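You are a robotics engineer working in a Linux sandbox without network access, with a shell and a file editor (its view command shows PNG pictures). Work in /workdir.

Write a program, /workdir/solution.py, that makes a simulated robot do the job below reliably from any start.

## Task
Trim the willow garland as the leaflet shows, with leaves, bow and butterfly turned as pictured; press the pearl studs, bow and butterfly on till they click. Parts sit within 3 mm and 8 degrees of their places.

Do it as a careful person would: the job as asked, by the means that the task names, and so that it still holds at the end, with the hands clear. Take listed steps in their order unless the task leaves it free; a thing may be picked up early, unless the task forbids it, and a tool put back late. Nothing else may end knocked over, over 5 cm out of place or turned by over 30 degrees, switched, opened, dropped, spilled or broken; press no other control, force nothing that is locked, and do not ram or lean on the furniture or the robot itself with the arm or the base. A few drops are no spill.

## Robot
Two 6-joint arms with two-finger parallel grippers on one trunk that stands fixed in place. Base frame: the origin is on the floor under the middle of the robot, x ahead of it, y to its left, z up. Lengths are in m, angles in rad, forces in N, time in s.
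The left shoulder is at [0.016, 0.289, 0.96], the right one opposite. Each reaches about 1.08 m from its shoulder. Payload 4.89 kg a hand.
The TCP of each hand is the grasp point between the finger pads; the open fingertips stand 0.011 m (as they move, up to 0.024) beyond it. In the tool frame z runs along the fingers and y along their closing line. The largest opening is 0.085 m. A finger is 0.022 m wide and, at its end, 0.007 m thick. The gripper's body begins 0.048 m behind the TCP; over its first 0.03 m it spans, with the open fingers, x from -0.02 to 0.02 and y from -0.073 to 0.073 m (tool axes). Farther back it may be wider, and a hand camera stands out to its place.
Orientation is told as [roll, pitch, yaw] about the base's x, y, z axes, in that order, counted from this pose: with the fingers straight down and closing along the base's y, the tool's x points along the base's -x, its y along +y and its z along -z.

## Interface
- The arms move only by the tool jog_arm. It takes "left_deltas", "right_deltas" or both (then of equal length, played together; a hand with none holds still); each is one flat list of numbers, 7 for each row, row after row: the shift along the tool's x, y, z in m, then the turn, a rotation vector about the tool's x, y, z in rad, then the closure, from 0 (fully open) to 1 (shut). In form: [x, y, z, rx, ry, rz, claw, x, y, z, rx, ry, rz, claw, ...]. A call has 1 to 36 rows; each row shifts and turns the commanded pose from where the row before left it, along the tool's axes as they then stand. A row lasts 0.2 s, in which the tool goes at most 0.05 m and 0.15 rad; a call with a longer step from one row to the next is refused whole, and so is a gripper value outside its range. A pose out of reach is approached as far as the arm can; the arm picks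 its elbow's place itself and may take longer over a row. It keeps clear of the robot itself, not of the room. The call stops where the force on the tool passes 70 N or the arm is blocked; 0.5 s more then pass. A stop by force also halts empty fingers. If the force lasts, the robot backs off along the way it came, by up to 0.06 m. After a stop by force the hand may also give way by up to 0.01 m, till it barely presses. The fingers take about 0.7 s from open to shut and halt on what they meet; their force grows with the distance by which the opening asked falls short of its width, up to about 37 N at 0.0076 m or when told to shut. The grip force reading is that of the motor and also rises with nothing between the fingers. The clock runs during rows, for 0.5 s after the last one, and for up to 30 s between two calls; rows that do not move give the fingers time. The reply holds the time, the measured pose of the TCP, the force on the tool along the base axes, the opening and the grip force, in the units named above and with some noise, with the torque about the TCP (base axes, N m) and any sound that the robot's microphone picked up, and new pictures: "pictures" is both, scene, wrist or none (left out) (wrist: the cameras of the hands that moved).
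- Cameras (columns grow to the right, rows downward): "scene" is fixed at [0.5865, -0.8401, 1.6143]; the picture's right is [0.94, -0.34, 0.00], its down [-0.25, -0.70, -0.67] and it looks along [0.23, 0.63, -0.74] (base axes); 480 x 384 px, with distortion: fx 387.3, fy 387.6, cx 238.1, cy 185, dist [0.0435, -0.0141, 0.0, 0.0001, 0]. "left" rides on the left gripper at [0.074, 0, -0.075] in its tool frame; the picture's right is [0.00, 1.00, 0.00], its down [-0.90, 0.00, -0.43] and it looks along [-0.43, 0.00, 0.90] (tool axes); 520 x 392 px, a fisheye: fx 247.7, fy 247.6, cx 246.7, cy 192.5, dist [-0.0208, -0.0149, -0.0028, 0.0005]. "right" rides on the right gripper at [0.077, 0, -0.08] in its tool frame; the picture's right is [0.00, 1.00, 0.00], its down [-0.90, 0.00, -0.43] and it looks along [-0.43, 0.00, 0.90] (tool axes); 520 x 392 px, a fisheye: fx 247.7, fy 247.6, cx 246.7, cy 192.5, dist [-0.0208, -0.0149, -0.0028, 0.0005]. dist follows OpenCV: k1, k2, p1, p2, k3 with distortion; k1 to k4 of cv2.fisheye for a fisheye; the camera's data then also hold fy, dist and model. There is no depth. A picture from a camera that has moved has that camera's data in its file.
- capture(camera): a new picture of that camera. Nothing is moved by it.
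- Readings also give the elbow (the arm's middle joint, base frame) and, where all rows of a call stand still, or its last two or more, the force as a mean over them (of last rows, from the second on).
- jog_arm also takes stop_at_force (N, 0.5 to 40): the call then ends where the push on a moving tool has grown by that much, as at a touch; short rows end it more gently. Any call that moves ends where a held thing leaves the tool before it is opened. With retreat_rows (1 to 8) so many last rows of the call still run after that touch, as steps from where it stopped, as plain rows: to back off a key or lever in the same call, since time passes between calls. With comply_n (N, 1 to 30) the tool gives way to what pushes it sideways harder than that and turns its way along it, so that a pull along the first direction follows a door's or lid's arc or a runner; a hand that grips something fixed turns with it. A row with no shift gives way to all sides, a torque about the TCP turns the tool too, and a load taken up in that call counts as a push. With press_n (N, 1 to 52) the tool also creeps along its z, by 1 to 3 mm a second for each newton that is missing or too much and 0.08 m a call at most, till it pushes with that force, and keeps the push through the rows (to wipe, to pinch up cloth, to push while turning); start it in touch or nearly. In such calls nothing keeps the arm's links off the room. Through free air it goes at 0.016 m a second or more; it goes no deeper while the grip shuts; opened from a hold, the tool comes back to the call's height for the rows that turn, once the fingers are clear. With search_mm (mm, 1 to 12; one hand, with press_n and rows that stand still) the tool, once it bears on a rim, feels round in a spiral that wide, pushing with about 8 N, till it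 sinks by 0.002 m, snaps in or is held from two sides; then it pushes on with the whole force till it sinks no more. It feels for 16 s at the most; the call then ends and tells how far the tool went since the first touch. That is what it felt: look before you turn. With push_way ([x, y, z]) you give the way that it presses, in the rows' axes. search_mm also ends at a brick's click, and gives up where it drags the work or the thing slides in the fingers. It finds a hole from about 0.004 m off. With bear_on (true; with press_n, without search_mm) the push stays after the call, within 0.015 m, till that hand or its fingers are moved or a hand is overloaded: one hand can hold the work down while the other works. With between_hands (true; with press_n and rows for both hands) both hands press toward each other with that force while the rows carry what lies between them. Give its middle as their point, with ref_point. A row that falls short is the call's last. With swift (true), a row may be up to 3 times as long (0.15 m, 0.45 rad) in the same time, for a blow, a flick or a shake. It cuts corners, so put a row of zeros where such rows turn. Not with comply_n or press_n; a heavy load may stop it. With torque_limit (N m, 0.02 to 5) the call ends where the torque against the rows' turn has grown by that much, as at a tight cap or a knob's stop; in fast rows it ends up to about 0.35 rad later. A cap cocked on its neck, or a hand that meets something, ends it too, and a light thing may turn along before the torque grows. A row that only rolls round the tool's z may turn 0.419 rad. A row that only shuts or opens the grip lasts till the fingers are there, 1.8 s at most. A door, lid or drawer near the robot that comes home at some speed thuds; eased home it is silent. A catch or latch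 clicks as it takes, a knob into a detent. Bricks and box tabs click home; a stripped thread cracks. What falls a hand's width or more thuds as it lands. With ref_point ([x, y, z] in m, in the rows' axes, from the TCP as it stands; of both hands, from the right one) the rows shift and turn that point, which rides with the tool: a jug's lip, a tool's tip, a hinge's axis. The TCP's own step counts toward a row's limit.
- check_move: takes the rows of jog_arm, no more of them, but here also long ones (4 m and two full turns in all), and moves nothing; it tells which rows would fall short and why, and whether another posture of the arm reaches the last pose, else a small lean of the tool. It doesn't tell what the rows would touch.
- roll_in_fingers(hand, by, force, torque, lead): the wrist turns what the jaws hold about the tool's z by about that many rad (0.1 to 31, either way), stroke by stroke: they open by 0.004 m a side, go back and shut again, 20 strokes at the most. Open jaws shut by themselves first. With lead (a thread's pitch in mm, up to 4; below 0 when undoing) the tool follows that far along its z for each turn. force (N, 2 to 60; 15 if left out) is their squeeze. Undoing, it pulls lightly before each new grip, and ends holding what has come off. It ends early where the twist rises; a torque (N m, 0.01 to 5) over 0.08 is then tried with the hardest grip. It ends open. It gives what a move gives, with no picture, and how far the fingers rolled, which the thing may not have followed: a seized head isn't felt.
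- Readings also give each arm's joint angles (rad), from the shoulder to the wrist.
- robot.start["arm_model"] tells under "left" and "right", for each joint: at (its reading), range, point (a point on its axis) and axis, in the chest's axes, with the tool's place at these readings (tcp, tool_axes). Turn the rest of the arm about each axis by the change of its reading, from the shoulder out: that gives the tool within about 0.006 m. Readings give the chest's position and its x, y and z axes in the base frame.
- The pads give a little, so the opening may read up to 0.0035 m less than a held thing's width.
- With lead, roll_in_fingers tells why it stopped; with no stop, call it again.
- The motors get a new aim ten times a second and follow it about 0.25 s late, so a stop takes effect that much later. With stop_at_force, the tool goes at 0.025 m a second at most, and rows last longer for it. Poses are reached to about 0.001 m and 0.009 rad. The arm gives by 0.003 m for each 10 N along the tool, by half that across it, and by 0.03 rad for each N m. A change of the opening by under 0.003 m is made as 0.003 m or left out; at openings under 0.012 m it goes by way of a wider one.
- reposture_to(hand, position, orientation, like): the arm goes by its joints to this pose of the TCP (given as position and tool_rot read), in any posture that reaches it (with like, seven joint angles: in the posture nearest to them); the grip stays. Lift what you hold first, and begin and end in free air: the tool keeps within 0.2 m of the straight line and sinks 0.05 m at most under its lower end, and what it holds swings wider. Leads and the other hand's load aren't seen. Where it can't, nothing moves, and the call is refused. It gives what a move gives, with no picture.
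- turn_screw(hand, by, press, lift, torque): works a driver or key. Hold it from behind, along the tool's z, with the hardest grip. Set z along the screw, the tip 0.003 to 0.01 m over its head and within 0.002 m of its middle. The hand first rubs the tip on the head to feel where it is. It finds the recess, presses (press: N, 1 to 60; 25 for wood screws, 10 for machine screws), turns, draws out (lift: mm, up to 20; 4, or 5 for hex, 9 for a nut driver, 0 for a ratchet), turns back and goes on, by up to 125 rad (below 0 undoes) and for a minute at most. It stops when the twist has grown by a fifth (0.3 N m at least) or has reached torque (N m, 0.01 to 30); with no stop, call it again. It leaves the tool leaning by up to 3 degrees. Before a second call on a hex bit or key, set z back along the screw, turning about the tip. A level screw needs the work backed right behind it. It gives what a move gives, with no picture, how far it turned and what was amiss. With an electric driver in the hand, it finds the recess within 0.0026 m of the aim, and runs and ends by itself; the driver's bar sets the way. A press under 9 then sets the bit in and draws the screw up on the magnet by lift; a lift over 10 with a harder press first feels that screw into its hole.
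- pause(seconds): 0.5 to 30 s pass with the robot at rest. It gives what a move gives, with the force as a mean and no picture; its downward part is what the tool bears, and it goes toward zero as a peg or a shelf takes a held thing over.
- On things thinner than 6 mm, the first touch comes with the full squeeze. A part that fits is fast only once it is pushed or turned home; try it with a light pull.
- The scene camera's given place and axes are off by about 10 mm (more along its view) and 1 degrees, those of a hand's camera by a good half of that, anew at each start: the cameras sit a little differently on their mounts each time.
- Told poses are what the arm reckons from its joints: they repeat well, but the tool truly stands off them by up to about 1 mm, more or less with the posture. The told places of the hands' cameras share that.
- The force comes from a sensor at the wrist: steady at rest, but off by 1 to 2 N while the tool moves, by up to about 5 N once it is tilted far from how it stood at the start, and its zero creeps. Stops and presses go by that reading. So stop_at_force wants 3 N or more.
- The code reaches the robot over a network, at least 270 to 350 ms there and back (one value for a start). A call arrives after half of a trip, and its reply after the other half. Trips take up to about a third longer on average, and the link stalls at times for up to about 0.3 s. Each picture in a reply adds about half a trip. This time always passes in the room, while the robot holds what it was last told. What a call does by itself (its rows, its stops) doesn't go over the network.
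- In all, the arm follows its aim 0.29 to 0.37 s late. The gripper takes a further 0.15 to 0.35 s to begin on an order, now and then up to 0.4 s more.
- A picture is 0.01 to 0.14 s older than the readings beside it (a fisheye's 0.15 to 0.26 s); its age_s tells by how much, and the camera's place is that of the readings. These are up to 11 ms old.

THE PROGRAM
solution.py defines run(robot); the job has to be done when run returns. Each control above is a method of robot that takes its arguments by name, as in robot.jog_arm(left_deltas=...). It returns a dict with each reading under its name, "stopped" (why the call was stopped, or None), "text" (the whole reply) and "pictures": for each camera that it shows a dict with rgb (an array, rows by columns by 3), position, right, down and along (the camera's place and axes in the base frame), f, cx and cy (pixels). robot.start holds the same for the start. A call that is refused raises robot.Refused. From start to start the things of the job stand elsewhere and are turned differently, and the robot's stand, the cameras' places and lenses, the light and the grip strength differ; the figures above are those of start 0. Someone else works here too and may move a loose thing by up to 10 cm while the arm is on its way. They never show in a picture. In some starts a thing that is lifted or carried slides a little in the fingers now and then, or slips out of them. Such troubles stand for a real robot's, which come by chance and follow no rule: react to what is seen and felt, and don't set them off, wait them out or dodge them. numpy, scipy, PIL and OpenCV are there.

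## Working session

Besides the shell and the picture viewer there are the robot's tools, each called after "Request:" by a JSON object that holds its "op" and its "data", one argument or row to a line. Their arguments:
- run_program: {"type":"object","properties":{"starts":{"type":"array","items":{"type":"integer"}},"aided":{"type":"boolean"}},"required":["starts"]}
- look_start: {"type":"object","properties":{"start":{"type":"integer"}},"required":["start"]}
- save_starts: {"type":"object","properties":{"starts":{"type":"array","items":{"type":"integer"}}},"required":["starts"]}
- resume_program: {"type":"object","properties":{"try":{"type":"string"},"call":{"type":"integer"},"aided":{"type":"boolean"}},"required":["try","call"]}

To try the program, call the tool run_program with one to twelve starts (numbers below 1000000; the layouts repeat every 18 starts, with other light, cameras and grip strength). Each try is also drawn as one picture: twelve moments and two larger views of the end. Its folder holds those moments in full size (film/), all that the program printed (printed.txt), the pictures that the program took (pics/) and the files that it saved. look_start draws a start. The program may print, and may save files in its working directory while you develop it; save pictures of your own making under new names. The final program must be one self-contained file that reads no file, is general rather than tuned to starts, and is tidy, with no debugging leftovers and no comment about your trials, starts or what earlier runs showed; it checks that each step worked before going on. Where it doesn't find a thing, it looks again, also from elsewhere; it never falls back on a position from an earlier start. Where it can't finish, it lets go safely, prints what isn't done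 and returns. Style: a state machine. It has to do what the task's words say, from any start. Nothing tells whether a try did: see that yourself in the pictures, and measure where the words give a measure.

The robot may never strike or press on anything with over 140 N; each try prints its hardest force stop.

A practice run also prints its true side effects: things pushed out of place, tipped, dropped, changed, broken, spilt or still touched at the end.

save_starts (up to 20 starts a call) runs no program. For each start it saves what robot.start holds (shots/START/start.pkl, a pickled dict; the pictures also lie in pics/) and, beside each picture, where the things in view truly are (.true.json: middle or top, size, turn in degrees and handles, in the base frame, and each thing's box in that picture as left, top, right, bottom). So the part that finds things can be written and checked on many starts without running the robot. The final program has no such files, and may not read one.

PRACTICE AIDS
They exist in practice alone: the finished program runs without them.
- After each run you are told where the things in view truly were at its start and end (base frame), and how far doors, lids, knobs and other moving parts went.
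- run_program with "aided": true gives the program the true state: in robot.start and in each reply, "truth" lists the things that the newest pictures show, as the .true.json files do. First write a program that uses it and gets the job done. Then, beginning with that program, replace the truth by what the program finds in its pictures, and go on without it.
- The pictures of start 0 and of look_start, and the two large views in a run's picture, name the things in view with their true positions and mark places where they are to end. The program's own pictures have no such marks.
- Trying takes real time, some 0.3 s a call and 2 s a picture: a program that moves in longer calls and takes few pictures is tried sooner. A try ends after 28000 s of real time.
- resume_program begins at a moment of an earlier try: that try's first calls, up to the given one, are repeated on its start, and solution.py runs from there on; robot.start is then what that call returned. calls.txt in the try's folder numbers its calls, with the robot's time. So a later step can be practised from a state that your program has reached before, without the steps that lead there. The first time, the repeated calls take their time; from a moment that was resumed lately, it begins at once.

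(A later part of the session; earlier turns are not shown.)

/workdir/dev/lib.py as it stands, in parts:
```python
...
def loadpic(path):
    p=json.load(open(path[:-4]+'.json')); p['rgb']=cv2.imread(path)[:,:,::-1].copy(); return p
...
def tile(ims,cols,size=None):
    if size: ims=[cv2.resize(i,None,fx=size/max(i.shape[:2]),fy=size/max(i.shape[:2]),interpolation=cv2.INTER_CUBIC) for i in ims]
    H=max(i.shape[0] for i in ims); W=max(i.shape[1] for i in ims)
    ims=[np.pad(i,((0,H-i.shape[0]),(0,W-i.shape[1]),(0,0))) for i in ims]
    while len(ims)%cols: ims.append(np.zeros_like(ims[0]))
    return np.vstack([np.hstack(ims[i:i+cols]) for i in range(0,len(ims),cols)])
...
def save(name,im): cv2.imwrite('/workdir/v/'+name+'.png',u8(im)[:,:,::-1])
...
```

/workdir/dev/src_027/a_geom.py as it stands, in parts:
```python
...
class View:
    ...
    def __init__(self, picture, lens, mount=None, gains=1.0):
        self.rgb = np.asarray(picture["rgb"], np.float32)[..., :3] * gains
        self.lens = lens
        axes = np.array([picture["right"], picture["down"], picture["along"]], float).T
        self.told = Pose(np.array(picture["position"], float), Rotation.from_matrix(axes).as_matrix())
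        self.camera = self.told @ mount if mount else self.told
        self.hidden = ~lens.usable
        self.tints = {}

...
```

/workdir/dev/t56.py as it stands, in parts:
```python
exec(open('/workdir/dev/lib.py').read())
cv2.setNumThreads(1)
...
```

View /workdir/runs/028_start2027/film.png

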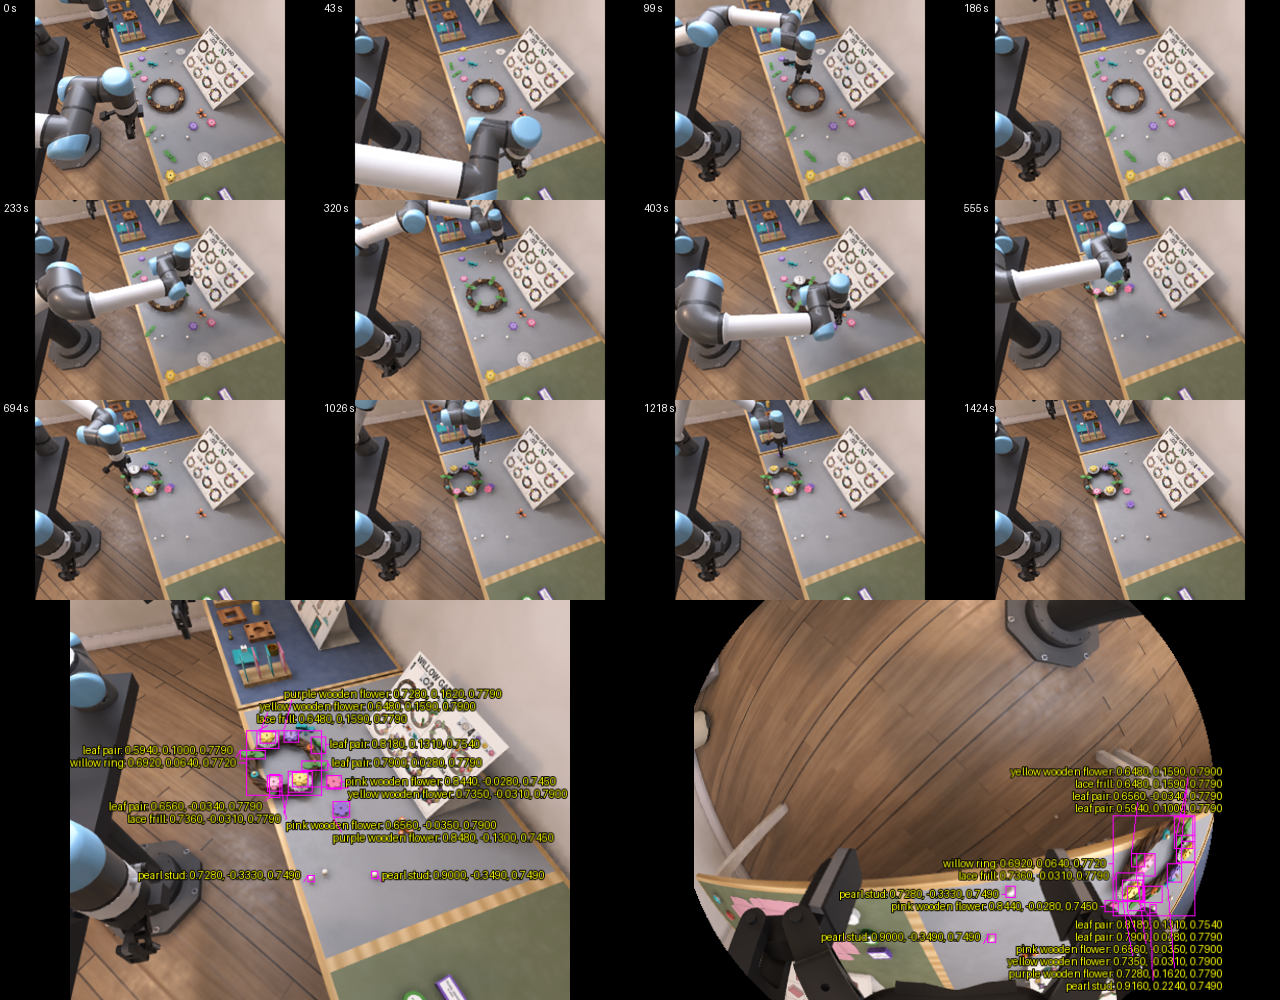

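```bash
cd /workdir; sed -n 140,225p runs/028_start2027/calls.txt | tr '\n' ';'; echo; ls runs/028_start2027/pics | grep png | tr '\n' ' ' | cut -c1-3000; cat dev/lib.py; cat dev/build.sh; cat dev/hook.py
```

```text
140 456.1 s jog_arm;141 457.7 s jog_arm;142 460.1 s jog_arm;143 462.9 s jog_arm;144 466.0 s jog_arm;145 467.8 s jog_arm;146 470.8 s jog_arm;147 472.5 s jog_arm;148 474.8 s jog_arm;149 479.4 s jog_arm;150 483.1 s jog_arm;151 485.0 s jog_arm;152 487.1 s jog_arm;153 488.7 s jog_arm;154 491.5 s jog_arm;155 494.2 s jog_arm;156 496.8 s jog_arm;157 498.2 s jog_arm;158 501.2 s jog_arm;159 503.5 s jog_arm;160 505.9 s jog_arm;161 508.2 s jog_arm;162 518.7 s jog_arm;163 523.1 s jog_arm;164 525.0 s jog_arm;165 527.1 s jog_arm;166 528.7 s jog_arm;167 531.5 s jog_arm;168 534.9 s jog_arm;169 539.4 s jog_arm;170 543.6 s jog_arm;171 545.5 s jog_arm;172 547.3 s jog_arm;173 548.7 s jog_arm;174 552.5 s jog_arm;175 554.9 s jog_arm;176 557.2 s jog_arm;177 559.3 s jog_arm;178 572.4 s jog_arm;179 575.8 s jog_arm;180 581.7 s jog_arm;181 584.9 s jog_arm;182 586.7 s jog_arm;183 588.9 s jog_arm;184 590.4 s jog_arm;185 593.2 s jog_arm;186 596.2 s jog_arm;187 598.4 s jog_arm;188 600.2 s jog_arm;189 603.2 s jog_arm;190 604.9 s jog_arm;191 607.1 s jog_arm;192 610.5 s jog_arm;193 612.8 s jog_arm;194 615.2 s jog_arm;195 617.6 s jog_arm;196 649.1 s jog_arm;197 653.8 s jog_arm;198 656.1 s jog_arm;199 658.4 s jog_arm;200 660.8 s jog_arm;201 693.9 s jog_arm;202 696.5 s jog_arm;203 699.0 s jog_arm;204 701.6 s jog_arm;205 704.2 s jog_arm;206 706.5 s jog_arm;207 709.0 s jog_arm;208 711.6 s jog_arm;209 714.2 s jog_arm;210 716.7 s jog_arm;211 719.3 s jog_arm;212 721.8 s jog_arm;213 724.4 s jog_arm;214 726.9 s jog_arm;215 759.2 s jog_arm;216 763.3 s jog_arm;217 765.9 s jog_arm;218 768.4 s jog_arm;219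 771.0 s jog_arm;220 773.6 s jog_arm;221 775.9 s jog_arm;222 778.4 s jog_arm;223 781.0 s jog_arm;224 783.6 s jog_arm;225 786.2 s jog_arm;
000_left.png 000_right.png 000_scene.png 002_right.png 004_right.png 005_right.png 007_right.png 008_right.png 010_right.png 012_right.png 013_right.png 015_right.png 016_right.png 018_right.png 019_right.png 021_right.png 024_left.png 025_left.png 027_left.png 028_left.png 030_left.png 032_left.png 033_left.png 035_left.png 036_left.png 037_left.png 039_left.png 040_left.png 041_left.png 045_left.png 047_left.png 049_left.png 050_left.png 051_left.png 054_right.png 057_right.png 060_right.png 066_right.png 067_right.png 071_right.png 073_right.png 080_right.png 082_right.png 085_right.png 088_right.png 094_right.png 096_left.png 099_left.png 102_left.png 108_left.png 109_left.png 112_left.png 115_left.png 120_left.png 123_right.png 126_right.png 128_right.png 134_right.png 135_right.png 139_right.png 141_right.png 146_right.png 147_right.png 151_right.png 153_right.png 159_right.png 160_right.png 163_right.png 170_right.png 173_right.png 175_right.png 181_right.png 183_left.png 186_left.png 188_left.png 192_left.png 193_left.png 194_left.png 195_left.png 197_right.png 201_right.png 209_right.png 210_right.png 212_right.png 213_right.png 214_right.png 215_right.png 217_left.png 221_left.png 223_left.png 228_left.png 229_left.png 230_left.png 231_left.png 232_left.png 234_left.png 235_left.png 237_left.png 238_left.png 239_left.png 240_left.png 242_left.png 243_left.png 244_left.png 245_left.png 246_left.png 247_left.png 248_left.png 249_left.png 250_left.png 251_left.png 252_left.png 253_left.png 254_left.png 257_right.png 258_right.png 259_right.png 260_right.png 261_right.png 262_right.png 263_right.png 264_right.png 265_right.png 266_right.png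 267_right.png 268_right.png 269_right.png 270_right.png 273_left.png 276_left.png 282_left.png 283_left.png 284_left.png 285_left.png 286_left.png 289_left.png 292_left.png 297_left.png 298_left.png 301_left.png 303_left.png 308_left.png 309_left.png 310_left.png 312_left.png 313_left.png 314_left.png 317_left.png 324_left.png 325_left.png 326_left.png 327_left.png 328_left.png 331_left.png 333_left.png 338_left.png 339_left.png 340_left.png 341_left.png 342_left.png 345_right.png 348_right.png 350_right.png 351_right.png 352_right.png 353_right.png 354_right.png 357_left.png 360_left.png 366_left.png 367_left.png 368_left.png 369_left.png 370_left.png 373_left.png 375_left.png 382_left.png 383_left.png 384_left.png 385_left.png 386_left.png 387_left.png 390_left.png 397_left.png 398_left.png 399_left.png 400_left.png 401_left.png 404_left.png 406_left.png 411_left.png 412_left.png 413_left.png 414_left.png 415_left.png 416_left.png 420_left.png 426_left.png 427_left.png 428_left.png 429_left.png 430_left.png 433_left.png 435_left.png 441_left.png 442_left.png 443_left.png 444_left.png 445_left.png 446_left.png 450_left.png 
import sys,pickle,json,time,glob,os
sys.path.insert(0,"/workdir/dev")
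for _f in sorted(glob.glob('/workdir/src/*.py')): exec(compile(open(_f).read(),_f,'exec'))
np.set_printoptions(precision=3,suppress=True,linewidth=170)
_L={}
def lens_of(p):
    k=(p['f'],p['cx'],p['cy'])
    if k not in _L: _L[k]=Lens(p)
    return _L[k]
def loadpic(path):
    p=json.load(open(path[:-4]+'.json')); p['rgb']=cv2.imread(path)[:,:,::-1].copy(); return p
def mkview(p,mount=None):
    if isinstance(p,str): p=loadpic(p)
    return View(p,lens_of(p),mount)
def tile(ims,cols,size=None):
    if size: ims=[cv2.resize(i,None,fx=size/max(i.shape[:2]),fy=size/max(i.shape[:2]),interpolation=cv2.INTER_CUBIC) for i in ims]
    H=max(i.shape[0] for i in ims); W=max(i.shape[1] for i in ims)
    ims=[np.pad(i,((0,H-i.shape[0]),(0,W-i.shape[1]),(0,0))) for i in ims]
    while len(ims)%cols: ims.append(np.zeros_like(ims[0]))
    return np.vstack([np.hstack(ims[i:i+cols]) for i in range(0,len(ims),cols)])
def u8(im): return np.clip(im,0,255).astype(np.uint8)
def save(name,im): cv2.imwrite('/workdir/v/'+name+'.png',u8(im)[:,:,::-1])
def triple(p): return [u8(p.rgb),u8(p.drawn),u8(128+2*(p.rgb-p.drawn)*p.seen[...,None])]
def mount0(hand):
    x=pickle.load(open(f'/workdir/dev/mount0_{hand}.pkl','rb')); return Pose(x[:3],turn(x[3:6]))
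def rect(v,pose,half=0.05,res=0.000125,grid=True):
    a=np.arange(-half,half,res); X,Y=np.meshgrid(a,-a)
    uv=v.project(pose.place(np.dstack([X,Y,0*X]))).astype(np.float32)
    im=u8(cv2.remap(v.rgb,uv[...,0],uv[...,1],cv2.INTER_CUBIC))
    if grid:
        for g in np.arange(-4,5)*0.01:
            k=int(round((g+half)/res))
            if 0<=k<len(a): im[k,::4]=255*(g==0); im[::4,k]=255*(g==0)
    return im
def loadrun(d,cal=None):
    out=[]; L=pickle.load(open(d+'/log.pkl','rb')); n=int(d.split('start')[1])
    class R: start=pickle.load(open(f'/workdir/shots/{n}/start.pkl','rb'))
    A={h:Arm(R,h) for h in ('left','right')}
    G={h:white_balance([e for e in L if e['hand']==h and e['tag']=='ring'][0]['pic']['rgb']) for h in A}
    for e in L:
        h=e['hand']; v=View(e['pic'],A[h].lens,Pose(*cal[n,h][:2]) if cal else None,G[h]); v.tool=v.told@A[h].bracket.inverse()
        v.hide([v.tool.place(b) for b in hand_blocks(0.085)],2 if cal else 0); v.tag=e['tag']; v.hand=h; out.append(v)
    return out
def truth(n): return json.load(open(f'/workdir/shots/{n%18}/pics/000_scene.true.json'))['things']
def PP(x): return None if x is None else Pose(*x)
def shots(d):
    S=pickle.load(open(f'/workdir/runs/{d}/shots.pkl','rb'))
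    for s in S:
        for k in ('tool','mount','ring','held'): s[k]=PP(s[k])
    return S
def sview(s,hide=True):
    v=View(s['pic'],lens_of(s['pic']),s['mount'],s['gains'])
    if hide: v.hide([s['tool'].place(b) for b in hand_blocks(s['opening'])],2)
    return v
def sgarland(s):
    g=Garland(); g.pose=s['ring']; g.stacks=[tuple(KINDS[k] for k in st) for st in s['stacks']]; return g
cd /workdir; if [ "$1" = final ]; then cat src/*.py > solution.py; else cat src/*.py dev/hook.py > solution.py; fi; python -m pyflakes solution.py 2>/dev/null | head; python -c "import solution"; rm -rf __pycache__


import pickle, time, traceback
LOG = open("trace.txt", "w", buffering=1)
def say(*a): print(*a, file=LOG)
def mm(v): return "(" + ",".join("%.1f" % (1000 * x) for x in v) + ")"
def dumpP(p): return None if p is None else (p.p, p.R)
SHOTS, CALLS = [], [0]
_play, _look = Arm.play, Arm.look
def play(self, rows, **o):
    CALLS[0] += 1
    try: r = _play(self, rows, **o)
    except Halted as e:
        say("     #%d HALT" % CALLS[0], str(e)[:200], "z%.1f w%.1f" % (1000 * (self.tool.p[2] - 0.74), 1000 * self.opening), mm(self.tool.p[:2]), *re.findall(r"heard:.*", self.reply["text"])); raise
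    t = self.reply["text"]
    heard = re.findall(r"heard:.*", t)
    if self.reply["stopped"] or heard or "press_n" in o or "stop_at_force" in o or "torque_limit" in o:
        j = JOB; h = "h%.1f %s" % (1000 * j.height(), mm((self.tool @ j.held).p[:2] - j.goal().p[:2])) if j.held else "z%.1f" % (1000 * (self.tool.p[2] - j.garland.table))
        say("     #%d" % CALLS[0], {k: v for k, v in o.items() if k != "push_way"}, h, "w%.1f" % (1000 * self.opening), "F", np.round(self.reply[self.name + "_ft_force"]).tolist(), re.sub(r"stopped in row \d+ \(\w+ hand\): |; the commanded.*", "", self.reply["stopped"] or "").replace("the force on the tool changed by as much as was asked", "touch").replace("it sank and bears again, or is held from two sides", "sank")[:130], *heard)
    return r
def look(self, *g):
    v = _look(self, *g); j = JOB; t = j.task
    SHOTS.append(dict(state=STATE, hand=self.name, pic=self.reply["pictures"].get(self.name), tool=dumpP(self.tool), mount=dumpP(self.mount), gains=self.gains, opening=self.opening, t=self.reply["time"],
                      ring=dumpP(j.garland.pose), stacks=[[KINDS.index(k) for k in s] for s in j.garland.stacks], held=dumpP(j.held),
                      task=t and dict(kind=(KINDS+FALLEN).index(t.part.kind), pose=dumpP(t.part.pose), **{k: getattr(t, k, None) for k in ("seat", "yaw", "tilt", "spin")})))
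    return v
Arm.play, Arm.look = play, look
_measured, _follow = measured, Garland.follow
def measured(views, kind, pose, *a):
    p = _measured(views, kind, pose, *a)
    if STATE in ("approach", "descend", "verify"):
        say("     s%d fit %.2f" % (len(SHOTS) - 1, p.likeness), mm((p.pose.p - pose.p)[:2]), "%.1fdeg" % math.degrees(wrap(p.pose.yaw - pose.yaw)))
    return p
def follow(self, view, *a, **k):
    old = self.pose; r = _follow(self, view, *a, **k)
    say("     s%d ring" % (len(SHOTS) - 1), r, len(self.in_sight(view, self.pose)), mm((self.pose.p - old.p)[:2]), "%.1fdeg" % math.degrees(wrap(self.pose.yaw - old.yaw)))
    return r
Garland.follow = follow
_in_hand = in_hand
def in_hand(view, kind, tool, P):
    Q = _in_hand(view, kind, tool, P); y = tool.R[:, 1]; x = np.cross(y, UP); t = P.twist_to(Q.pose)
    say("     s%d hand %.2f x%.1f z%.1f p%.1f y%.1f" % (len(SHOTS) - 1, Q.likeness, t[:3] @ x * 1e3, t[2] * 1e3, math.degrees(t[3:] @ y), math.degrees(t[5])))
    return Q
_sought = sought
def sought(views, kind, g, *a):
    t0 = time.process_time(); F = _sought(views, kind, g, *a)
    say("     s%d-%d sought" % (len(SHOTS) - len(views), len(SHOTS) - 1), *['[%s %.2f %s z%.0f lean%.0f yaw%.0f]' % (p.kind.name, p.likeness, mm(p.pose.p[:2]), 1000 * (p.pose.p[2] - g.table), math.degrees(p.pose.lean), math.degrees(p.pose.yaw)) for p in F], "%.0fs" % (time.process_time() - t0))
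    return F
_covered = covered
def covered(views, kind, seat, g):
    L = _covered(views, kind, seat, g); say("     leaf%d %.2f %.1fdeg" % (seat, L.likeness, math.degrees(wrap(L.pose.yaw - seat_on(g.pose, seat).yaw))))
    return L
_setback = Job.setback
def setback(self, trouble, *a):
    say("  !! " + trouble[:100]); return _setback(self, trouble, *a)
Job.setback = setback
def run(robot):
    global JOB, STATE
    JOB = j = Job(robot); state = j.find_ring
    try:
        while state:
            STATE = state.__name__; t = j.task
            if STATE == "approach":
                say("== %.0fs" % max(a.reply.get("time", 0) for a in j.arms), t.arm.name, t.part.kind.name, mm(t.part.pose.p[:2]), "seat", t.seat, "yaw", t.yaw, "tilt", t.tilt, "spin", t.spin, "to %s yaw%.0f lean%.0f" % (mm(t.place.p[:2]), math.degrees(t.place.yaw), math.degrees(t.place.lean)) if t.place else "", "cost %.1f" % t.cost)
            elif STATE == "align": say("== ALIGN", t.arm.name, t.part.kind.name, "seat", t.seat, "offset", t.hold.offset, "yaw", t.yaw, "tilt", t.tilt, "cost %.1f" % t.cost)
            elif STATE == "slide_ring": say("== SLIDE", t.arm.name, t.part.kind.name, mm(t.part.pose.p[:2]), "hold", mm(t.grasp.p), "shift", mm(t.shift[:2]), "cost %.1f" % t.cost, "room %.0f" % (1000 * j.garland.room(t.part)))
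            else: say("  " + STATE)
            state = SCENARIO(j, state) if "SCENARIO" in globals() else j.step(state)
            if STATE == "calibrate": say("   ", mm(j.garland.pose.p), mm(j.arm.mount.p), [(p.kind.name[:4], round(p.likeness, 2)) for p in j.parts if p.likeness < 0.8], {k.name: n for k, n in j.missing().items()})
    except Exception:
        say(traceback.format_exc()); print(traceback.format_exc()[-400:])
    say("end %.0fs" % j.arm.reply["time"]); pickle.dump(SHOTS, open("shots.pkl", "wb"))
```

```bash
cd /workdir; cat > /tmp/a.py <<'E'
exec(open('/workdir/dev/lib.py').read())
d='runs/028_start2027/pics/'
names=['163_right','170_right','173_right','175_right','181_right','192_left','193_left','197_right','201_right','209_right','210_right','217_left']
ims=[]
for n in names:
    p=loadpic(d+n+'.png'); im=p['rgb'].copy(); cv2.putText(im,n,(5,20),0,0.7,(255,255,0),2); ims.append(im); print(n,np.round(p['position'],3),np.round(p['along'],2),{k:v for k,v in p.items() if k in('time','age_s')})
save('a',tile(ims,3))
E
python /tmp/a.py; ls runs/028_start2027
```

```text
163_right [ 0.952 -0.306  0.8  ] [ 0.78  0.18 -0.6 ] {'age_s': 0.22}
170_right [ 0.816 -0.284  0.938] [ 0.43  0.08 -0.9 ] {'age_s': 0.211}
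173_right [ 0.816 -0.283  0.845] [ 0.42  0.08 -0.9 ] {'age_s': 0.196}
175_right [ 0.721 -0.182  0.939] [ 0.42 -0.03 -0.91] {'age_s': 0.213}
181_right [ 0.694 -0.14   0.938] [ 0.43 -0.02 -0.9 ] {'age_s': 0.2}
192_left [0.629 0.036 0.99 ] [ 0.5  -0.14 -0.85] {'age_s': 0.256}
193_left [0.584 0.133 1.001] [ 0.5  -0.14 -0.86] {'age_s': 0.254}
197_right [ 0.856 -0.095  0.939] [-0.01  0.42 -0.91] {'age_s': 0.202}
201_right [ 0.855 -0.096  0.842] [-0.01  0.43 -0.9 ] {'age_s': 0.216}
209_right [ 0.821 -0.114  0.991] [ 0.49  0.16 -0.85] {'age_s': 0.2}
210_right [ 0.73 -0.06  1.  ] [ 0.49  0.16 -0.85] {'age_s': 0.218}
217_left [0.638 0.312 0.939] [ 0.41 -0.12 -0.9 ] {'age_s': 0.232}
calls.txt
film
film.png
pics
printed.txt
solution.py
```

View /workdir/v/a.png

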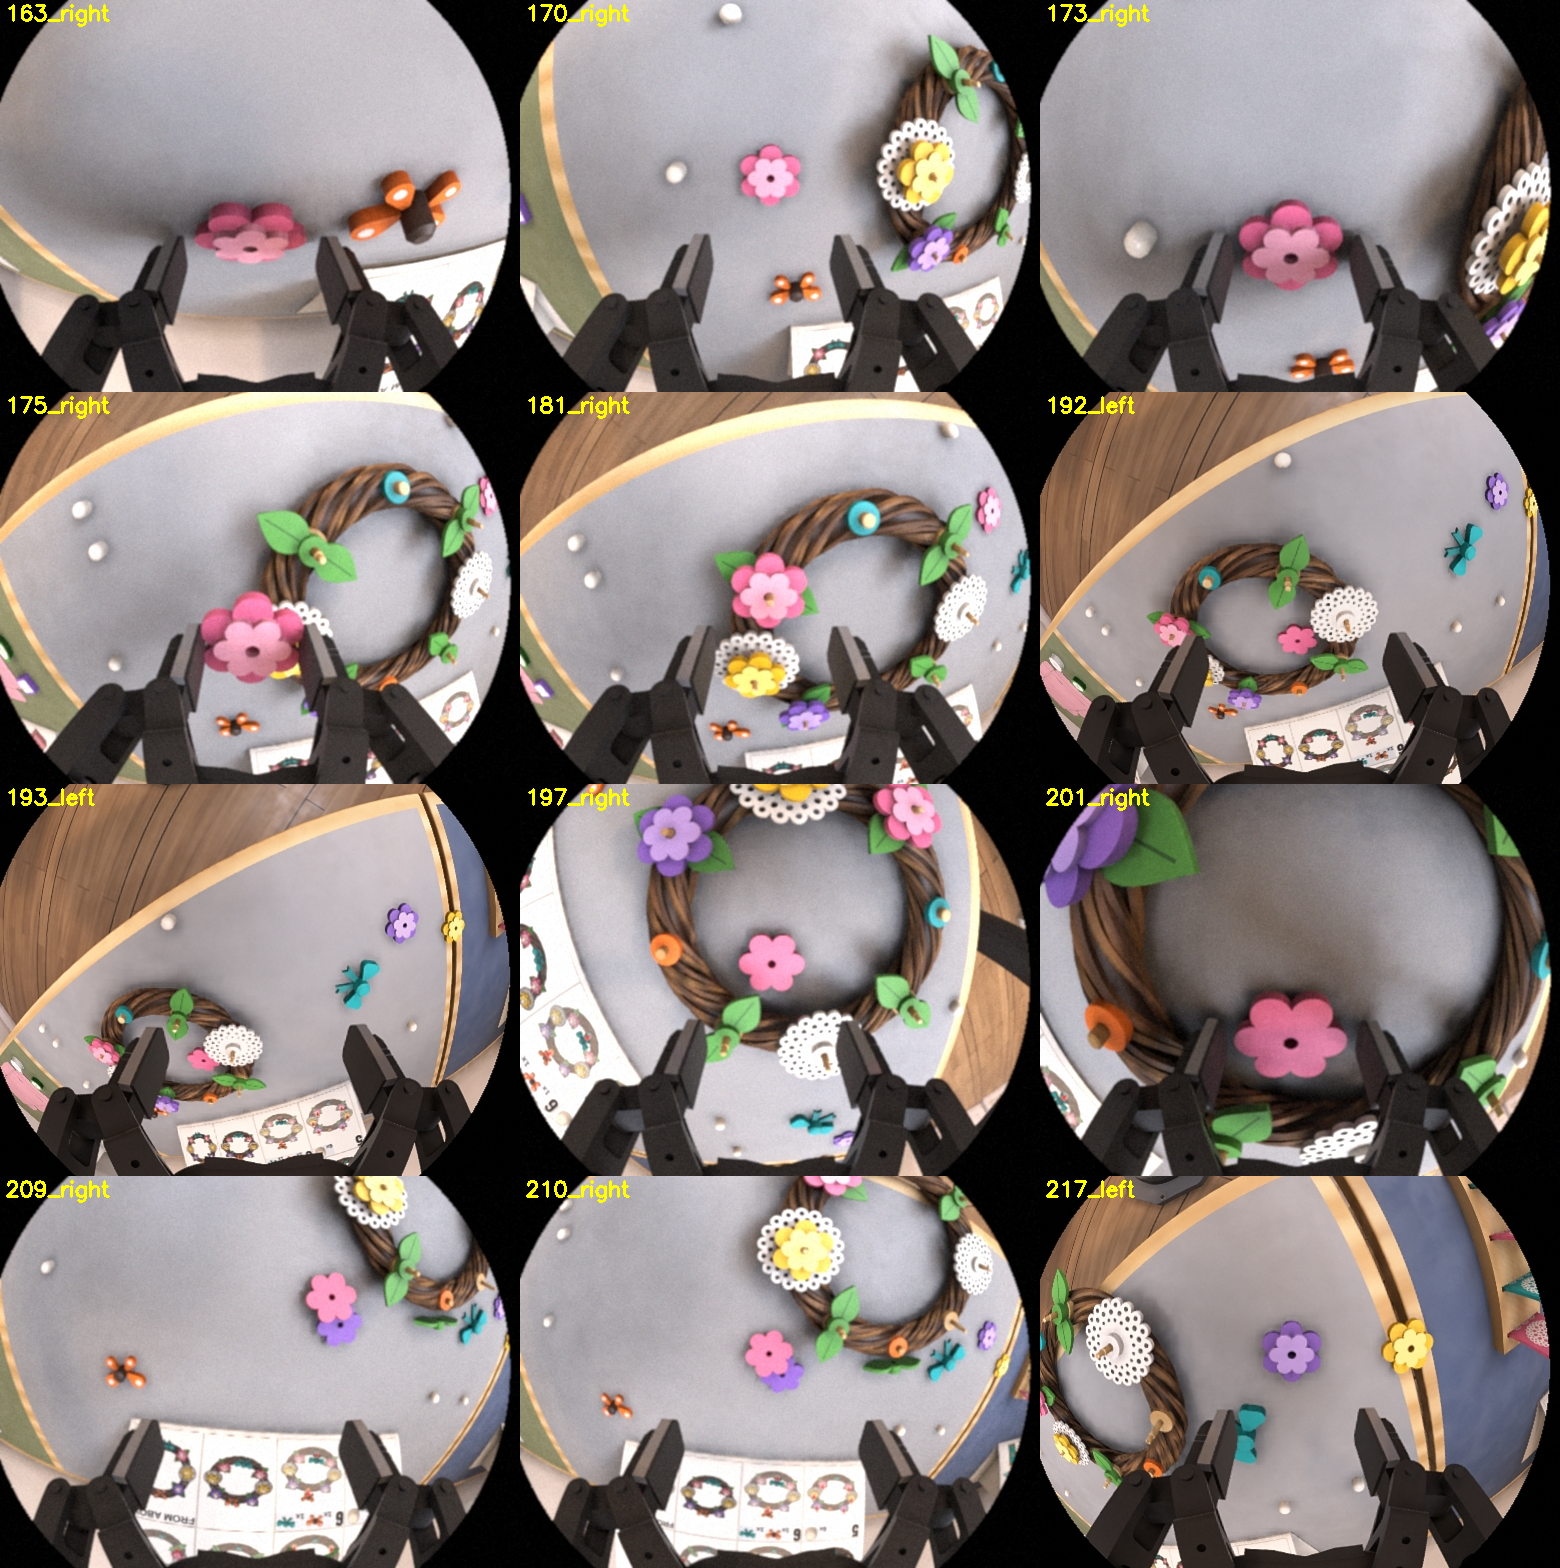

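```bash
cd /workdir; cp solution.py dev/final_027.py; cat > solution.py <<'E'
import numpy as np
def run(robot):
    s=robot.start
    print(s.get("text"))
    for c in ("scene","right","left"): robot.capture(camera=c)
E
cat src/f_plan.py
```

```text
# ---------------------------------------------------------------- planning

TRAVEL_HEIGHT = 0.118          # of the TCP over the table
TALLEST = 0.085                # more than anything of the kit stands over the table
SPARE_OPENING = 12 * MM
AWKWARD = 1.5                  # the cost of a task at which its part is first moved to a better spot
FITTING_TILTS = (0, 8, -8, 14, -14, 20, -20)
MOVING_TILTS = (0, 8, -8, 14, -14, 20, -20, 28, -28, -36, -44)
RIGHTING_TILTS = (14, 20, 28)
FARTHEST_SLIDE = 0.04          # of the ring from its place


@functools.lru_cache(5000)
def grasp(hold, yaw, tilt):
    """The tool's pose in the frame of a part that it holds; yaw and tilt are in degrees."""
    yaw, tilt = math.radians(yaw), math.radians(tilt)
    R, way = attitude(yaw, tilt), math.copysign(MM, tilt)
    overlap = min(11 * math.cos(tilt), hold.contact + 2 / max(math.tan(abs(tilt)), 1e-3))
    lowest_corner = MM * np.array([hold.offset, 0, hold.height]) - way * overlap * heading(yaw)
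    return Pose(lowest_corner - way * 11 * R[:, 0] - finger_reach(hold.width * MM) * R[:, 2], R)


def clearance(things, clouds):
    """For each cloud of points, how far it can come straight down past some things (pose, model)."""
    least, low, high = np.full(len(clouds), np.inf), clouds.min(axis=(0, 1)), clouds.max(axis=(0, 1))
    for pose, model in things:
        if length((np.clip(pose.p, low, high) - pose.p)[:2]) < model.radius + 0.01:
            x, y, z = np.moveaxis(pose.local(clouds) / MM, -1, 0).astype(np.float32)
            for layer in model.layers:
                least = np.minimum(least, MM * np.maximum(layer.gap(x, y), z - layer.high).min(axis=1))
    return least


def toppled(kind, spot, spin, yaw):
    """The pose of a fallen part that a hand at some yaw to it has tipped over on to its edge at a spot."""
    R = turn(UP * math.radians(spin)) @ turn(math.radians(kind.topple) * heading(math.radians(yaw + 90)))
    return Pose(spot - UP * min((layer.corners @ R[2]).min() for layer in kind.model.layers), R)


@dataclass
class Task:
    """One arm takes one part to a seat, or else to a place on the table."""
    cost: float
    arm: Arm
    part: Part
    hold: Hold
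    yaw: int                   # of the hand against the part
    tilt: int
    spin: int = 0              # of the part against its seat
    seat: int = None
    place: Pose = None

    @property
    def grasp(self):
        return grasp(self.hold, self.yaw, self.tilt)


@dataclass
class Slide:
    """One arm takes hold of the willow and slides the ring, for the sake of a part."""
    cost: float
    arm: Arm
    part: Part
    grasp: Pose                # in the ring's frame
    shift: np.ndarray


def cheapest(tasks):
    return min(filter(None, tasks), key=lambda task: task.cost, default=None)


class Planner:
    """Chooses how to take parts and where to put them down in between."""

    def __init__(self, arms, garland, parts):
        self.arms, self.garland, self.parts = arms, garland, parts
        self.table_points, self.table_views = [], []
        self.misses = []       # poses of the hand at which a grasp has failed

    def strains(self, arm, place, hold, tilt, things, yaws=None, willow=True):
        """How awkward the hand is at each yaw at which it can hold a part in that place."""
        table, poses, costs = self.garland.table, {}, {}
        for yaw in yaws or hold.yaws:
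            pose = place @ grasp(hold, yaw, tilt)
            cost = arm.strain(pose.at_height(table + TRAVEL_HEIGHT))
            if cost < math.inf:
                missed = sum(length(pose.twist_to(miss) / [1, 1, 1, 50, 50, 50]) < 0.01 for miss in self.misses)
                poses[yaw], costs[yaw] = pose, cost + 0.7 * missed
        if not costs:
            return {}
        hand = hand_points(hold.width * MM + SPARE_OPENING, hold.width * MM)
        clouds = np.array([pose.place(hand) for pose in poses.values()], np.float32)
        clouds = clouds[:, clouds[..., 2].min(axis=0) < table + TALLEST]
        if not clouds.size:
            return costs
        gaps = np.where(clouds[..., 2].min(axis=1) > table - MM, clearance(things, clouds), 0.0)
        if willow:
            over = clouds[..., 2] - self.garland.pose.p[2]
            gaps = np.minimum(gaps, np.maximum(self.garland.distance(clouds), over).min(axis=1))
        return {yaw: costs[yaw] + 100 * max(0.0, 10 * MM - gap) for yaw, gap in zip(costs, gaps) if gap > MM}

    def around(self, part, stacks):
        others = [(other.pose, other.kind.model) for other in self.parts if other is not part]
        return others + list(self.garland.things(stacks))

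    def lies_open(self, pose, kind, stacks):
        """Whether nothing on the ring overhangs a part that lies there."""
        return clearance(self.garland.things(stacks), pose.place(kind.model.footprint)[None])[0] > 2 * MM

    def fitting(self, arm, part, seat, stacks, pose=None):
        """The best way for an arm to put a part, from its own or another pose, straight on a seat."""
        if part.views and not pose:
            return None
        pose, kind = pose or part.pose, part.kind
        if not self.lies_open(pose, kind, stacks):
            return None
        hold, place, best = kind.holds[0], self.garland.place_for(kind, seat), None
        for tilt in FITTING_TILTS:
            if abs(tilt) > hold.steepest or best and best.cost < 0.08 * abs(tilt):
                break
            picks = self.strains(arm, pose, hold, tilt, self.around(part, stacks))
            puts = picks and self.strains(arm, place, hold, tilt, self.garland.things(stacks, seat), willow=False)
            best = cheapest([best] + [Task(picks[a] + puts[b], arm, part, hold, a, tilt, b - a, seat)
                                      for a in picks for b in puts if (b - a) % (kind.period or 1) == 0])
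        return best

    def adjusting(self, part, seat):
        """The best way to take hold of a part that is on its peg already, and to turn it as it should be."""
        garland, kind, period = self.garland, part.kind, part.kind.period or 360
        place, cover = garland.place_for(kind, seat), garland.over(kind, seat)
        spin = period * round(math.degrees(part.pose.yaw - place.yaw) / period)
        things, tasks = [*garland.things(garland.stacks, seat), *cover], []
        holds = LEAF_TIP_HOLDS if cover else kind.holds[:1]
        for arm, hold, tilt in itertools.product(self.arms, holds, FITTING_TILTS):
            picks, puts = (self.strains(arm, pose, hold, tilt, things, willow=False)
                           for pose in (part.pose, place @ Pose.flat([0, 0, 0], math.radians(spin))))
            tasks += [Task(picks[yaw] + puts[yaw], arm, part, hold, yaw, tilt, spin, seat)
                      for yaw in picks if yaw in puts and abs(tilt) <= hold.steepest]
        return cheapest(tasks)

    def liftable(self, part, pose, holds, tilts):
        """The ways to take a part up from a pose, best first."""
        things = self.around(part, self.garland.stacks)
        return sorted((Task(cost + (not hold.firm), arm, part, hold, yaw, tilt)
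                       for arm in self.arms for hold in holds for tilt in tilts if abs(tilt) <= hold.steepest
                       for yaw, cost in self.strains(arm, pose, hold, tilt, things).items()),
                      key=lambda task: task.cost)

    def overturnable(self, part, pose):
        """The ways to take a fallen part from a pose so that the hand can then turn it over, best first."""
        tilts = [tilt for tilt in RIGHTING_TILTS if part.kind.topple - tilt <= 80]
        return self.liftable(part, pose, part.kind.holds[:1], tilts)

    def righting(self, part):
        """A way to take a fallen part up and turn it over on a free spot."""
        things = self.around(part, self.garland.stacks)
        spots = list(itertools.islice(itertools.chain(self.free_spots(part, 0.02), self.free_spots(part)), 20))
        for pick, lift in itertools.product(self.overturnable(part, part.pose)[:4], (0.0, 0.012, 0.024)):
            tasks = []
            for spot, spin in itertools.product(spots, range(0, 360, 15)):
                place = toppled(part.kind, spot + UP * lift, spin, pick.yaw)
                for cost in self.strains(pick.arm, place, pick.hold, pick.tilt, things, [pick.yaw]).values():
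                    tasks.append(dataclasses.replace(pick, cost=cost, place=place))
            if tasks:
                return cheapest(tasks)
        return None

    def gets_trapped(self, part):
        """Whether the parts that go on the ring before it will keep the hand from a part."""
        if self.garland.distance(part.pose.p) > 0.1:
            return False
        stacks = stacks_after(step_of(part.kind))
        things, hold = self.around(part, stacks), part.kind.holds[0]
        costs = [cost for arm in self.arms for tilt in FITTING_TILTS if abs(tilt) <= hold.steepest
                 for cost in self.strains(arm, part.pose, hold, tilt, things).values()]
        return not self.lies_open(part.pose, part.kind, stacks) or min(costs, default=AWKWARD) >= AWKWARD

    def is_bare(self, spot, radius):
        """Whether two of the views of the table showed nothing but even ground round a spot."""
        points = spot + np.array([share * radius * heading(k * math.pi / 12)
                                  for share in (0.2, 0.4, 0.6, 0.8, 1.0) for k in range(24)])
        spreads = []
        for view in self.table_views:
            if view.shows(points).all():
                u, v = np.round(view.project(points)).astype(int).T
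                spreads.append(np.ptp(np.log(view.rgb[v, u] + 40), axis=0).max())
        return len(spreads) > 1 and sorted(spreads)[1] < 0.3

    def free_spots(self, part, spare=0.0):
        """Bare places on the table between the things seen on it, best first."""
        ring, radius = self.garland.pose, part.kind.model.radius + spare
        hull = cv2.convexHull(np.array([point[:2] for point in self.table_points], np.float32))
        others, spots = [other for other in self.parts if other is not part], []
        for x, y in itertools.product(np.arange(-10, 11) * 0.02, np.arange(-20, 21) * 0.02):
            spot = ring.place([x, y, -SEAT_HEIGHT])
            gaps = [length(spot - other.pose.p) - other.kind.model.radius for other in others]
            room = min([*gaps, self.garland.distance(spot) - 0.025]) - radius
            if room > 0.012 and cv2.pointPolygonTest(hull, spot[:2].tolist(), True) > 0.5 * radius:
                stretch = min(length((spot - arm.base)[:2]) for arm in self.arms)
                spots.append((length(spot - part.pose.p) + 2 * max(0.0, stretch - 0.84) - 5 * min(room, 0.05), spot))
        spots.sort(key=lambda entry: entry[0])
        return (spot for _, spot in spots if self.is_bare(spot, radius + 8 * MM))

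    def moving(self, part, seat=None, far=False):
        """A way to bring a part to a spot from where it can be righted, or go on its seat when its turn comes."""
        def onward(pose):
            if part.kind.upright:
                return cheapest(self.overturnable(part, pose))
            stacks = stacks_after(step_of(part.kind))
            return cheapest(self.fitting(arm, part, seat, stacks, pose) for arm in self.arms)

        things = self.around(part, self.garland.stacks)
        picks = self.liftable(part, part.pose, part.kind.holds, MOVING_TILTS)[:3]
        spots = itertools.islice(self.free_spots(part), *(15, None, 3) if far else (15,))
        for spot, pick in itertools.product(spots, picks):
            puts = self.strains(pick.arm, Pose.flat(spot), pick.hold, pick.tilt, things, range(0, 360, 20))
            tasks = []
            for yaw in sorted(puts, key=puts.get)[:8 if part.kind.upright else 4]:
                place = Pose.flat(spot, math.radians(yaw - pick.yaw))
                then = onward(place)
                if then:
                    tasks.append(dataclasses.replace(pick, cost=0.3 * puts[yaw] + then.cost, place=place))
            if tasks:
                return cheapest(tasks)
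        return None

    def sliding(self, part, shift):
        """The best way to take hold of the willow and slide the ring by a shift."""
        garland, loose, slides = self.garland, self.around(None, stacks=()), []
        for arm, seat, tilt in itertools.product(self.arms, np.arange(16) / 2, (0, 14, -14)):
            place = seat_on(garland.pose, seat)
            picks = self.strains(arm, place, WILLOW_HOLD, tilt, self.around(None, garland.stacks), willow=False)
            puts = self.strains(arm, place.shifted(shift), WILLOW_HOLD, tilt, loose, willow=False)
            slides += [Slide(picks[yaw] + puts[yaw], arm, part,
                             garland.pose.inverse() @ place @ grasp(WILLOW_HOLD, yaw, tilt), shift)
                       for yaw in picks if yaw in puts]
        return cheapest(slides)

    def crowding(self, shift):
        """How far the ring would run into the loose parts, all told, if it were shifted."""
        return sum(max(0.0, -self.garland.room(part, shift)) for part in self.parts)

    def freeing(self, part):
        """A way to slide the ring a little, if that leaves more room for the fingers round a part."""
        garland = self.garland
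        shifts = [(garland.home - garland.pose.p) * [1, 1, 0] + share * FARTHEST_SLIDE * heading(k * math.pi / 12)
                  for share in (0.0, 0.5, 1.0) for k in range(24)]
        shift = max((shift for shift in shifts if length(shift) < 1.3 * FARTHEST_SLIDE),
                    key=lambda shift: garland.room(part, shift) - self.crowding(shift), default=0.0)
        on_ring = part.pose.p[2] > garland.table + 1.5 * WILLOW_RADIUS
        helps = garland.room(part) < min(0.025, garland.room(part, shift) - 0.01)
        return self.sliding(part, shift) if helps and not on_ring else None

    def seats_in_reach(self, shift):
        """Whether the hands could put on all the parts that the ring still lacks, if it were shifted."""
        def in_reach(place, hold):
            return any(self.strains(arm, place, hold, tilt, (), willow=False)
                       for tilt in FITTING_TILTS if abs(tilt) <= hold.steepest for arm in self.arms)

        return all(in_reach(self.garland.place_for(kind, seat).shifted(shift), kind.holds[0])
                   for seat, kind in self.garland.lacking())

    def fetching(self):
        """A way to slide the ring nearer, if it has been moved out of reach."""
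        if self.seats_in_reach(0.0) or not self.parts:
            return None
        shifts = [-0.01 * count * heading(k * math.pi / 8) for count in range(2, 11) for k in range(-3, 4)]
        shifts.sort(key=lambda shift: length(shift) + 5 * (self.crowding(shift / 2) + self.crowding(shift)))
        shift = next((shift for shift in shifts if self.seats_in_reach(shift + 0.01 * heading(0))), None)
        return None if shift is None else self.sliding(self.parts[0], shift)

    def pairs(self, wanted):
        """The seats of a step, each with the part that suits it, taken from right to left."""
        for kind in dict.fromkeys(wanted.values()):
            seats = [seat for seat in wanted if wanted[seat] is kind]
            parts = [part for part in self.parts if part.kind is kind]
            costs = [[length(part.pose.p - seat_on(self.garland.pose, seat).p) ** 2 for part in parts]
                     for seat in seats]
            for row, column in zip(*linear_sum_assignment(costs)):
                yield seats[row], parts[column]

    def next_task(self, step, wanted, busy):
        """What to do next for a step that still wants some seats filled; the busy arm is favoured."""
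        for part, seat in itertools.product(self.parts, wanted):
            if part.kind is wanted[seat] and self.garland.bears(part, seat):
                return self.adjusting(part, seat)
        for part in self.parts:
            task = part.kind.upright and (self.righting(part)
                                          or not self.overturnable(part, part.pose) and self.moving(part))
            if task:
                return task
        waiting = [pair for later in STEPS[step + 1:] for pair in self.pairs(later)]
        for seat, part in waiting:
            task = not part.shifted and self.gets_trapped(part) and self.moving(part, seat)
            if task:
                return task
        pairs = sorted(self.pairs(wanted), key=lambda pair: -busy.side * pair[1].pose.p[1])
        for seat, part in pairs:
            task = cheapest(self.fitting(arm, part, seat, self.garland.stacks) for arm in self.arms)
            if task is None or task.cost > AWKWARD and not part.shifted:
                task = self.moving(part, seat) or task
            if task:
                return task
        for seat, neighbour in waiting:
            in_the_way = any(length(neighbour.pose.p - part.pose.p) < 0.1 for _, part in pairs)
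            task = in_the_way and not neighbour.shifted and self.moving(neighbour, seat)
            if task:
                return task
        last_resorts = itertools.chain((self.moving(part, seat, far=True) for seat, part in pairs),
                                       (self.freeing(part) for part in self.parts if part.sort in wanted.values()))
        return next(filter(None, last_resorts), None)
```

Request:
{"op": "resume_program", "data": {
  "try": "028_start2027",
  "call": 168
}}

```text
start 2027: the program ran to its end; ended at 537 s after 3 calls; force stops 1, the hardest at 70 N; side effects: wr pearl6 on the floor; wr flower1 is still touched; wr frill2 is still touched; picture: runs/029_start2027/film.png
truly, at the start (base frame, m): willow ring middle [0.83, -0.059, 0.772], turned -79.0 degrees; leaf pair middle [0.663, 0.149, 0.745], turned 36.0 degrees; leaf pair middle [0.631, 0.228, 0.745], turned -84.0 degrees; leaf pair middle [0.707, -0.283, 0.745], turned -138.0 degrees; leaf pair middle [0.79, -0.431, 0.745], turned -52.0 degrees; lace frill middle [1.013, 0.323, 0.745], turned -40.0 degrees; lace frill middle [0.96, -0.473, 0.745], turned 15.0 degrees; pink wooden flower middle [0.709, 0.097, 0.745], turned -63.0 degrees; pink wooden flower middle [1.057, -0.283, 0.745], turned 43.0 degrees; yellow wooden flower middle [0.775, -0.519, 0.745], turned 62.0 degrees; yellow wooden flower middle [0.734, 0.392, 0.745], turned -150.0 degrees; purple wooden flower middle [0.949, -0.289, 0.745], turned -68.0 degrees; purple wooden flower middle [0.712, 0.29, 0.745], turned 104.0 degrees; pearl stud middle [0.916, 0.224, 0.749], turned 172.0 degrees; pearl stud middle [0.9, -0.349, 0.749], turned -25.0 degrees; pearl stud middle [0.728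, -0.333, 0.749], turned -141.0 degrees
truly, at the end (base frame, m): willow ring middle [0.698, 0.052, 0.772], turned -69.0 degrees; leaf pair middle [0.602, 0.094, 0.779], turned -24.0 degrees; leaf pair middle [0.741, 0.148, 0.787], turned -142.0 degrees; leaf pair middle [0.655, -0.044, 0.779], turned -114.0 degrees; leaf pair middle [0.794, 0.009, 0.779], turned -23.0 degrees; lace frill middle [0.661, 0.15, 0.78], turned -34.0 degrees; lace frill middle [0.735, -0.046, 0.779], turned 52.0 degrees; pink wooden flower middle [0.688, 0.118, 0.783], turned 71.0 degrees; pink wooden flower middle [0.655, -0.044, 0.79], turned 6.0 degrees; yellow wooden flower middle [0.735, -0.046, 0.79], turned 49.0 degrees; yellow wooden flower middle [0.734, 0.392, 0.745], turned -150.0 degrees; purple wooden flower middle [0.794, 0.009, 0.79], turned -25.0 degrees; purple wooden flower middle [0.712, 0.29, 0.745], turned 104.0 degrees; pearl stud middle [0.916, 0.224, 0.749], turned 172.0 degrees; pearl stud middle [0.9, -0.349, 0.749], turned -25.0 degrees; pearl stud middle [0.728, -0.333, 0.749], turned -141.0 degrees
time: 534.9
left_position: [0.4418, 0.46, 1.0099]
left_tool_rot: [0.005, 0.003, -0.002]
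left_ft_force: [0.6, 0.2, 0.6]
left_wrist_torque: [-0.02, 0.1, 0.01]
left_gripper_width: 0.0848
left_gripper_force: 0.1
left_joint angles: [-0.456, -0.271, 0.0, 2.145, 1.874, 1.578, -0.457]
left_elbow: [-0.0389, 0.3641, 1.3701]
right_position: [0.6888, 0.1181, 0.8]
right_tool_rot: [0.007, 0.005, 0.698]
right_ft_force: [-0.5, -1.1, 2.9]
right_wrist_torque: [0.07, -0.03, -0.01]
right_gripper_width: 0.052
right_gripper_force: 36.8
right_joint angles: [0.543, 0.991, 0.0, 0.97, 1.957, 1.566, -0.154]
right_elbow: [0.3611, -0.23, 1.1921]
right joints allow a turn about the tool's z of: [3.142, -2.793]
chest position: [-0.0, 0.0001, 0.9601]
chest axes: [[1.0, 0.0, 0.0001], [0.0, 1.0, 0.0], [-0.0001, 0.0, 1.0]]
heard: thud
stops so far: 1, the hardest at 70 N
stopped in row 12 (right hand): the force on the tool passed its limit at 70 N (the readings are from after the stop); the commanded pose is now the measured one
```

```bash
cd /workdir; cp dev/final_027.py solution.py; ls runs/029_start2027/pics runs/029_start2027/film; cat > /tmp/a.py <<'E'
exec(open('/workdir/dev/lib.py').read())
ims=[cv2.imread(f)[:,:,::-1] for f in sorted(glob.glob('runs/029_start2027/pics/*.png'))[-3:]]
ims.append(cv2.imread('runs/028_start2027/pics/201_right.png')[:,:,::-1])
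save('a',tile(ims,2,780))
E
python /tmp/a.py
```

```text
runs/029_start2027/film:
00_0s.png
01_22s.png
02_49s.png
03_99s.png
04_123s.png
05_197s.png
06_233s.png
07_288s.png
08_341s.png
09_403s.png
10_498s.png
11_537s.png

runs/029_start2027/pics:
205_scene.json
205_scene.png
206_right.json
206_right.png
207_left.json
207_left.png
```

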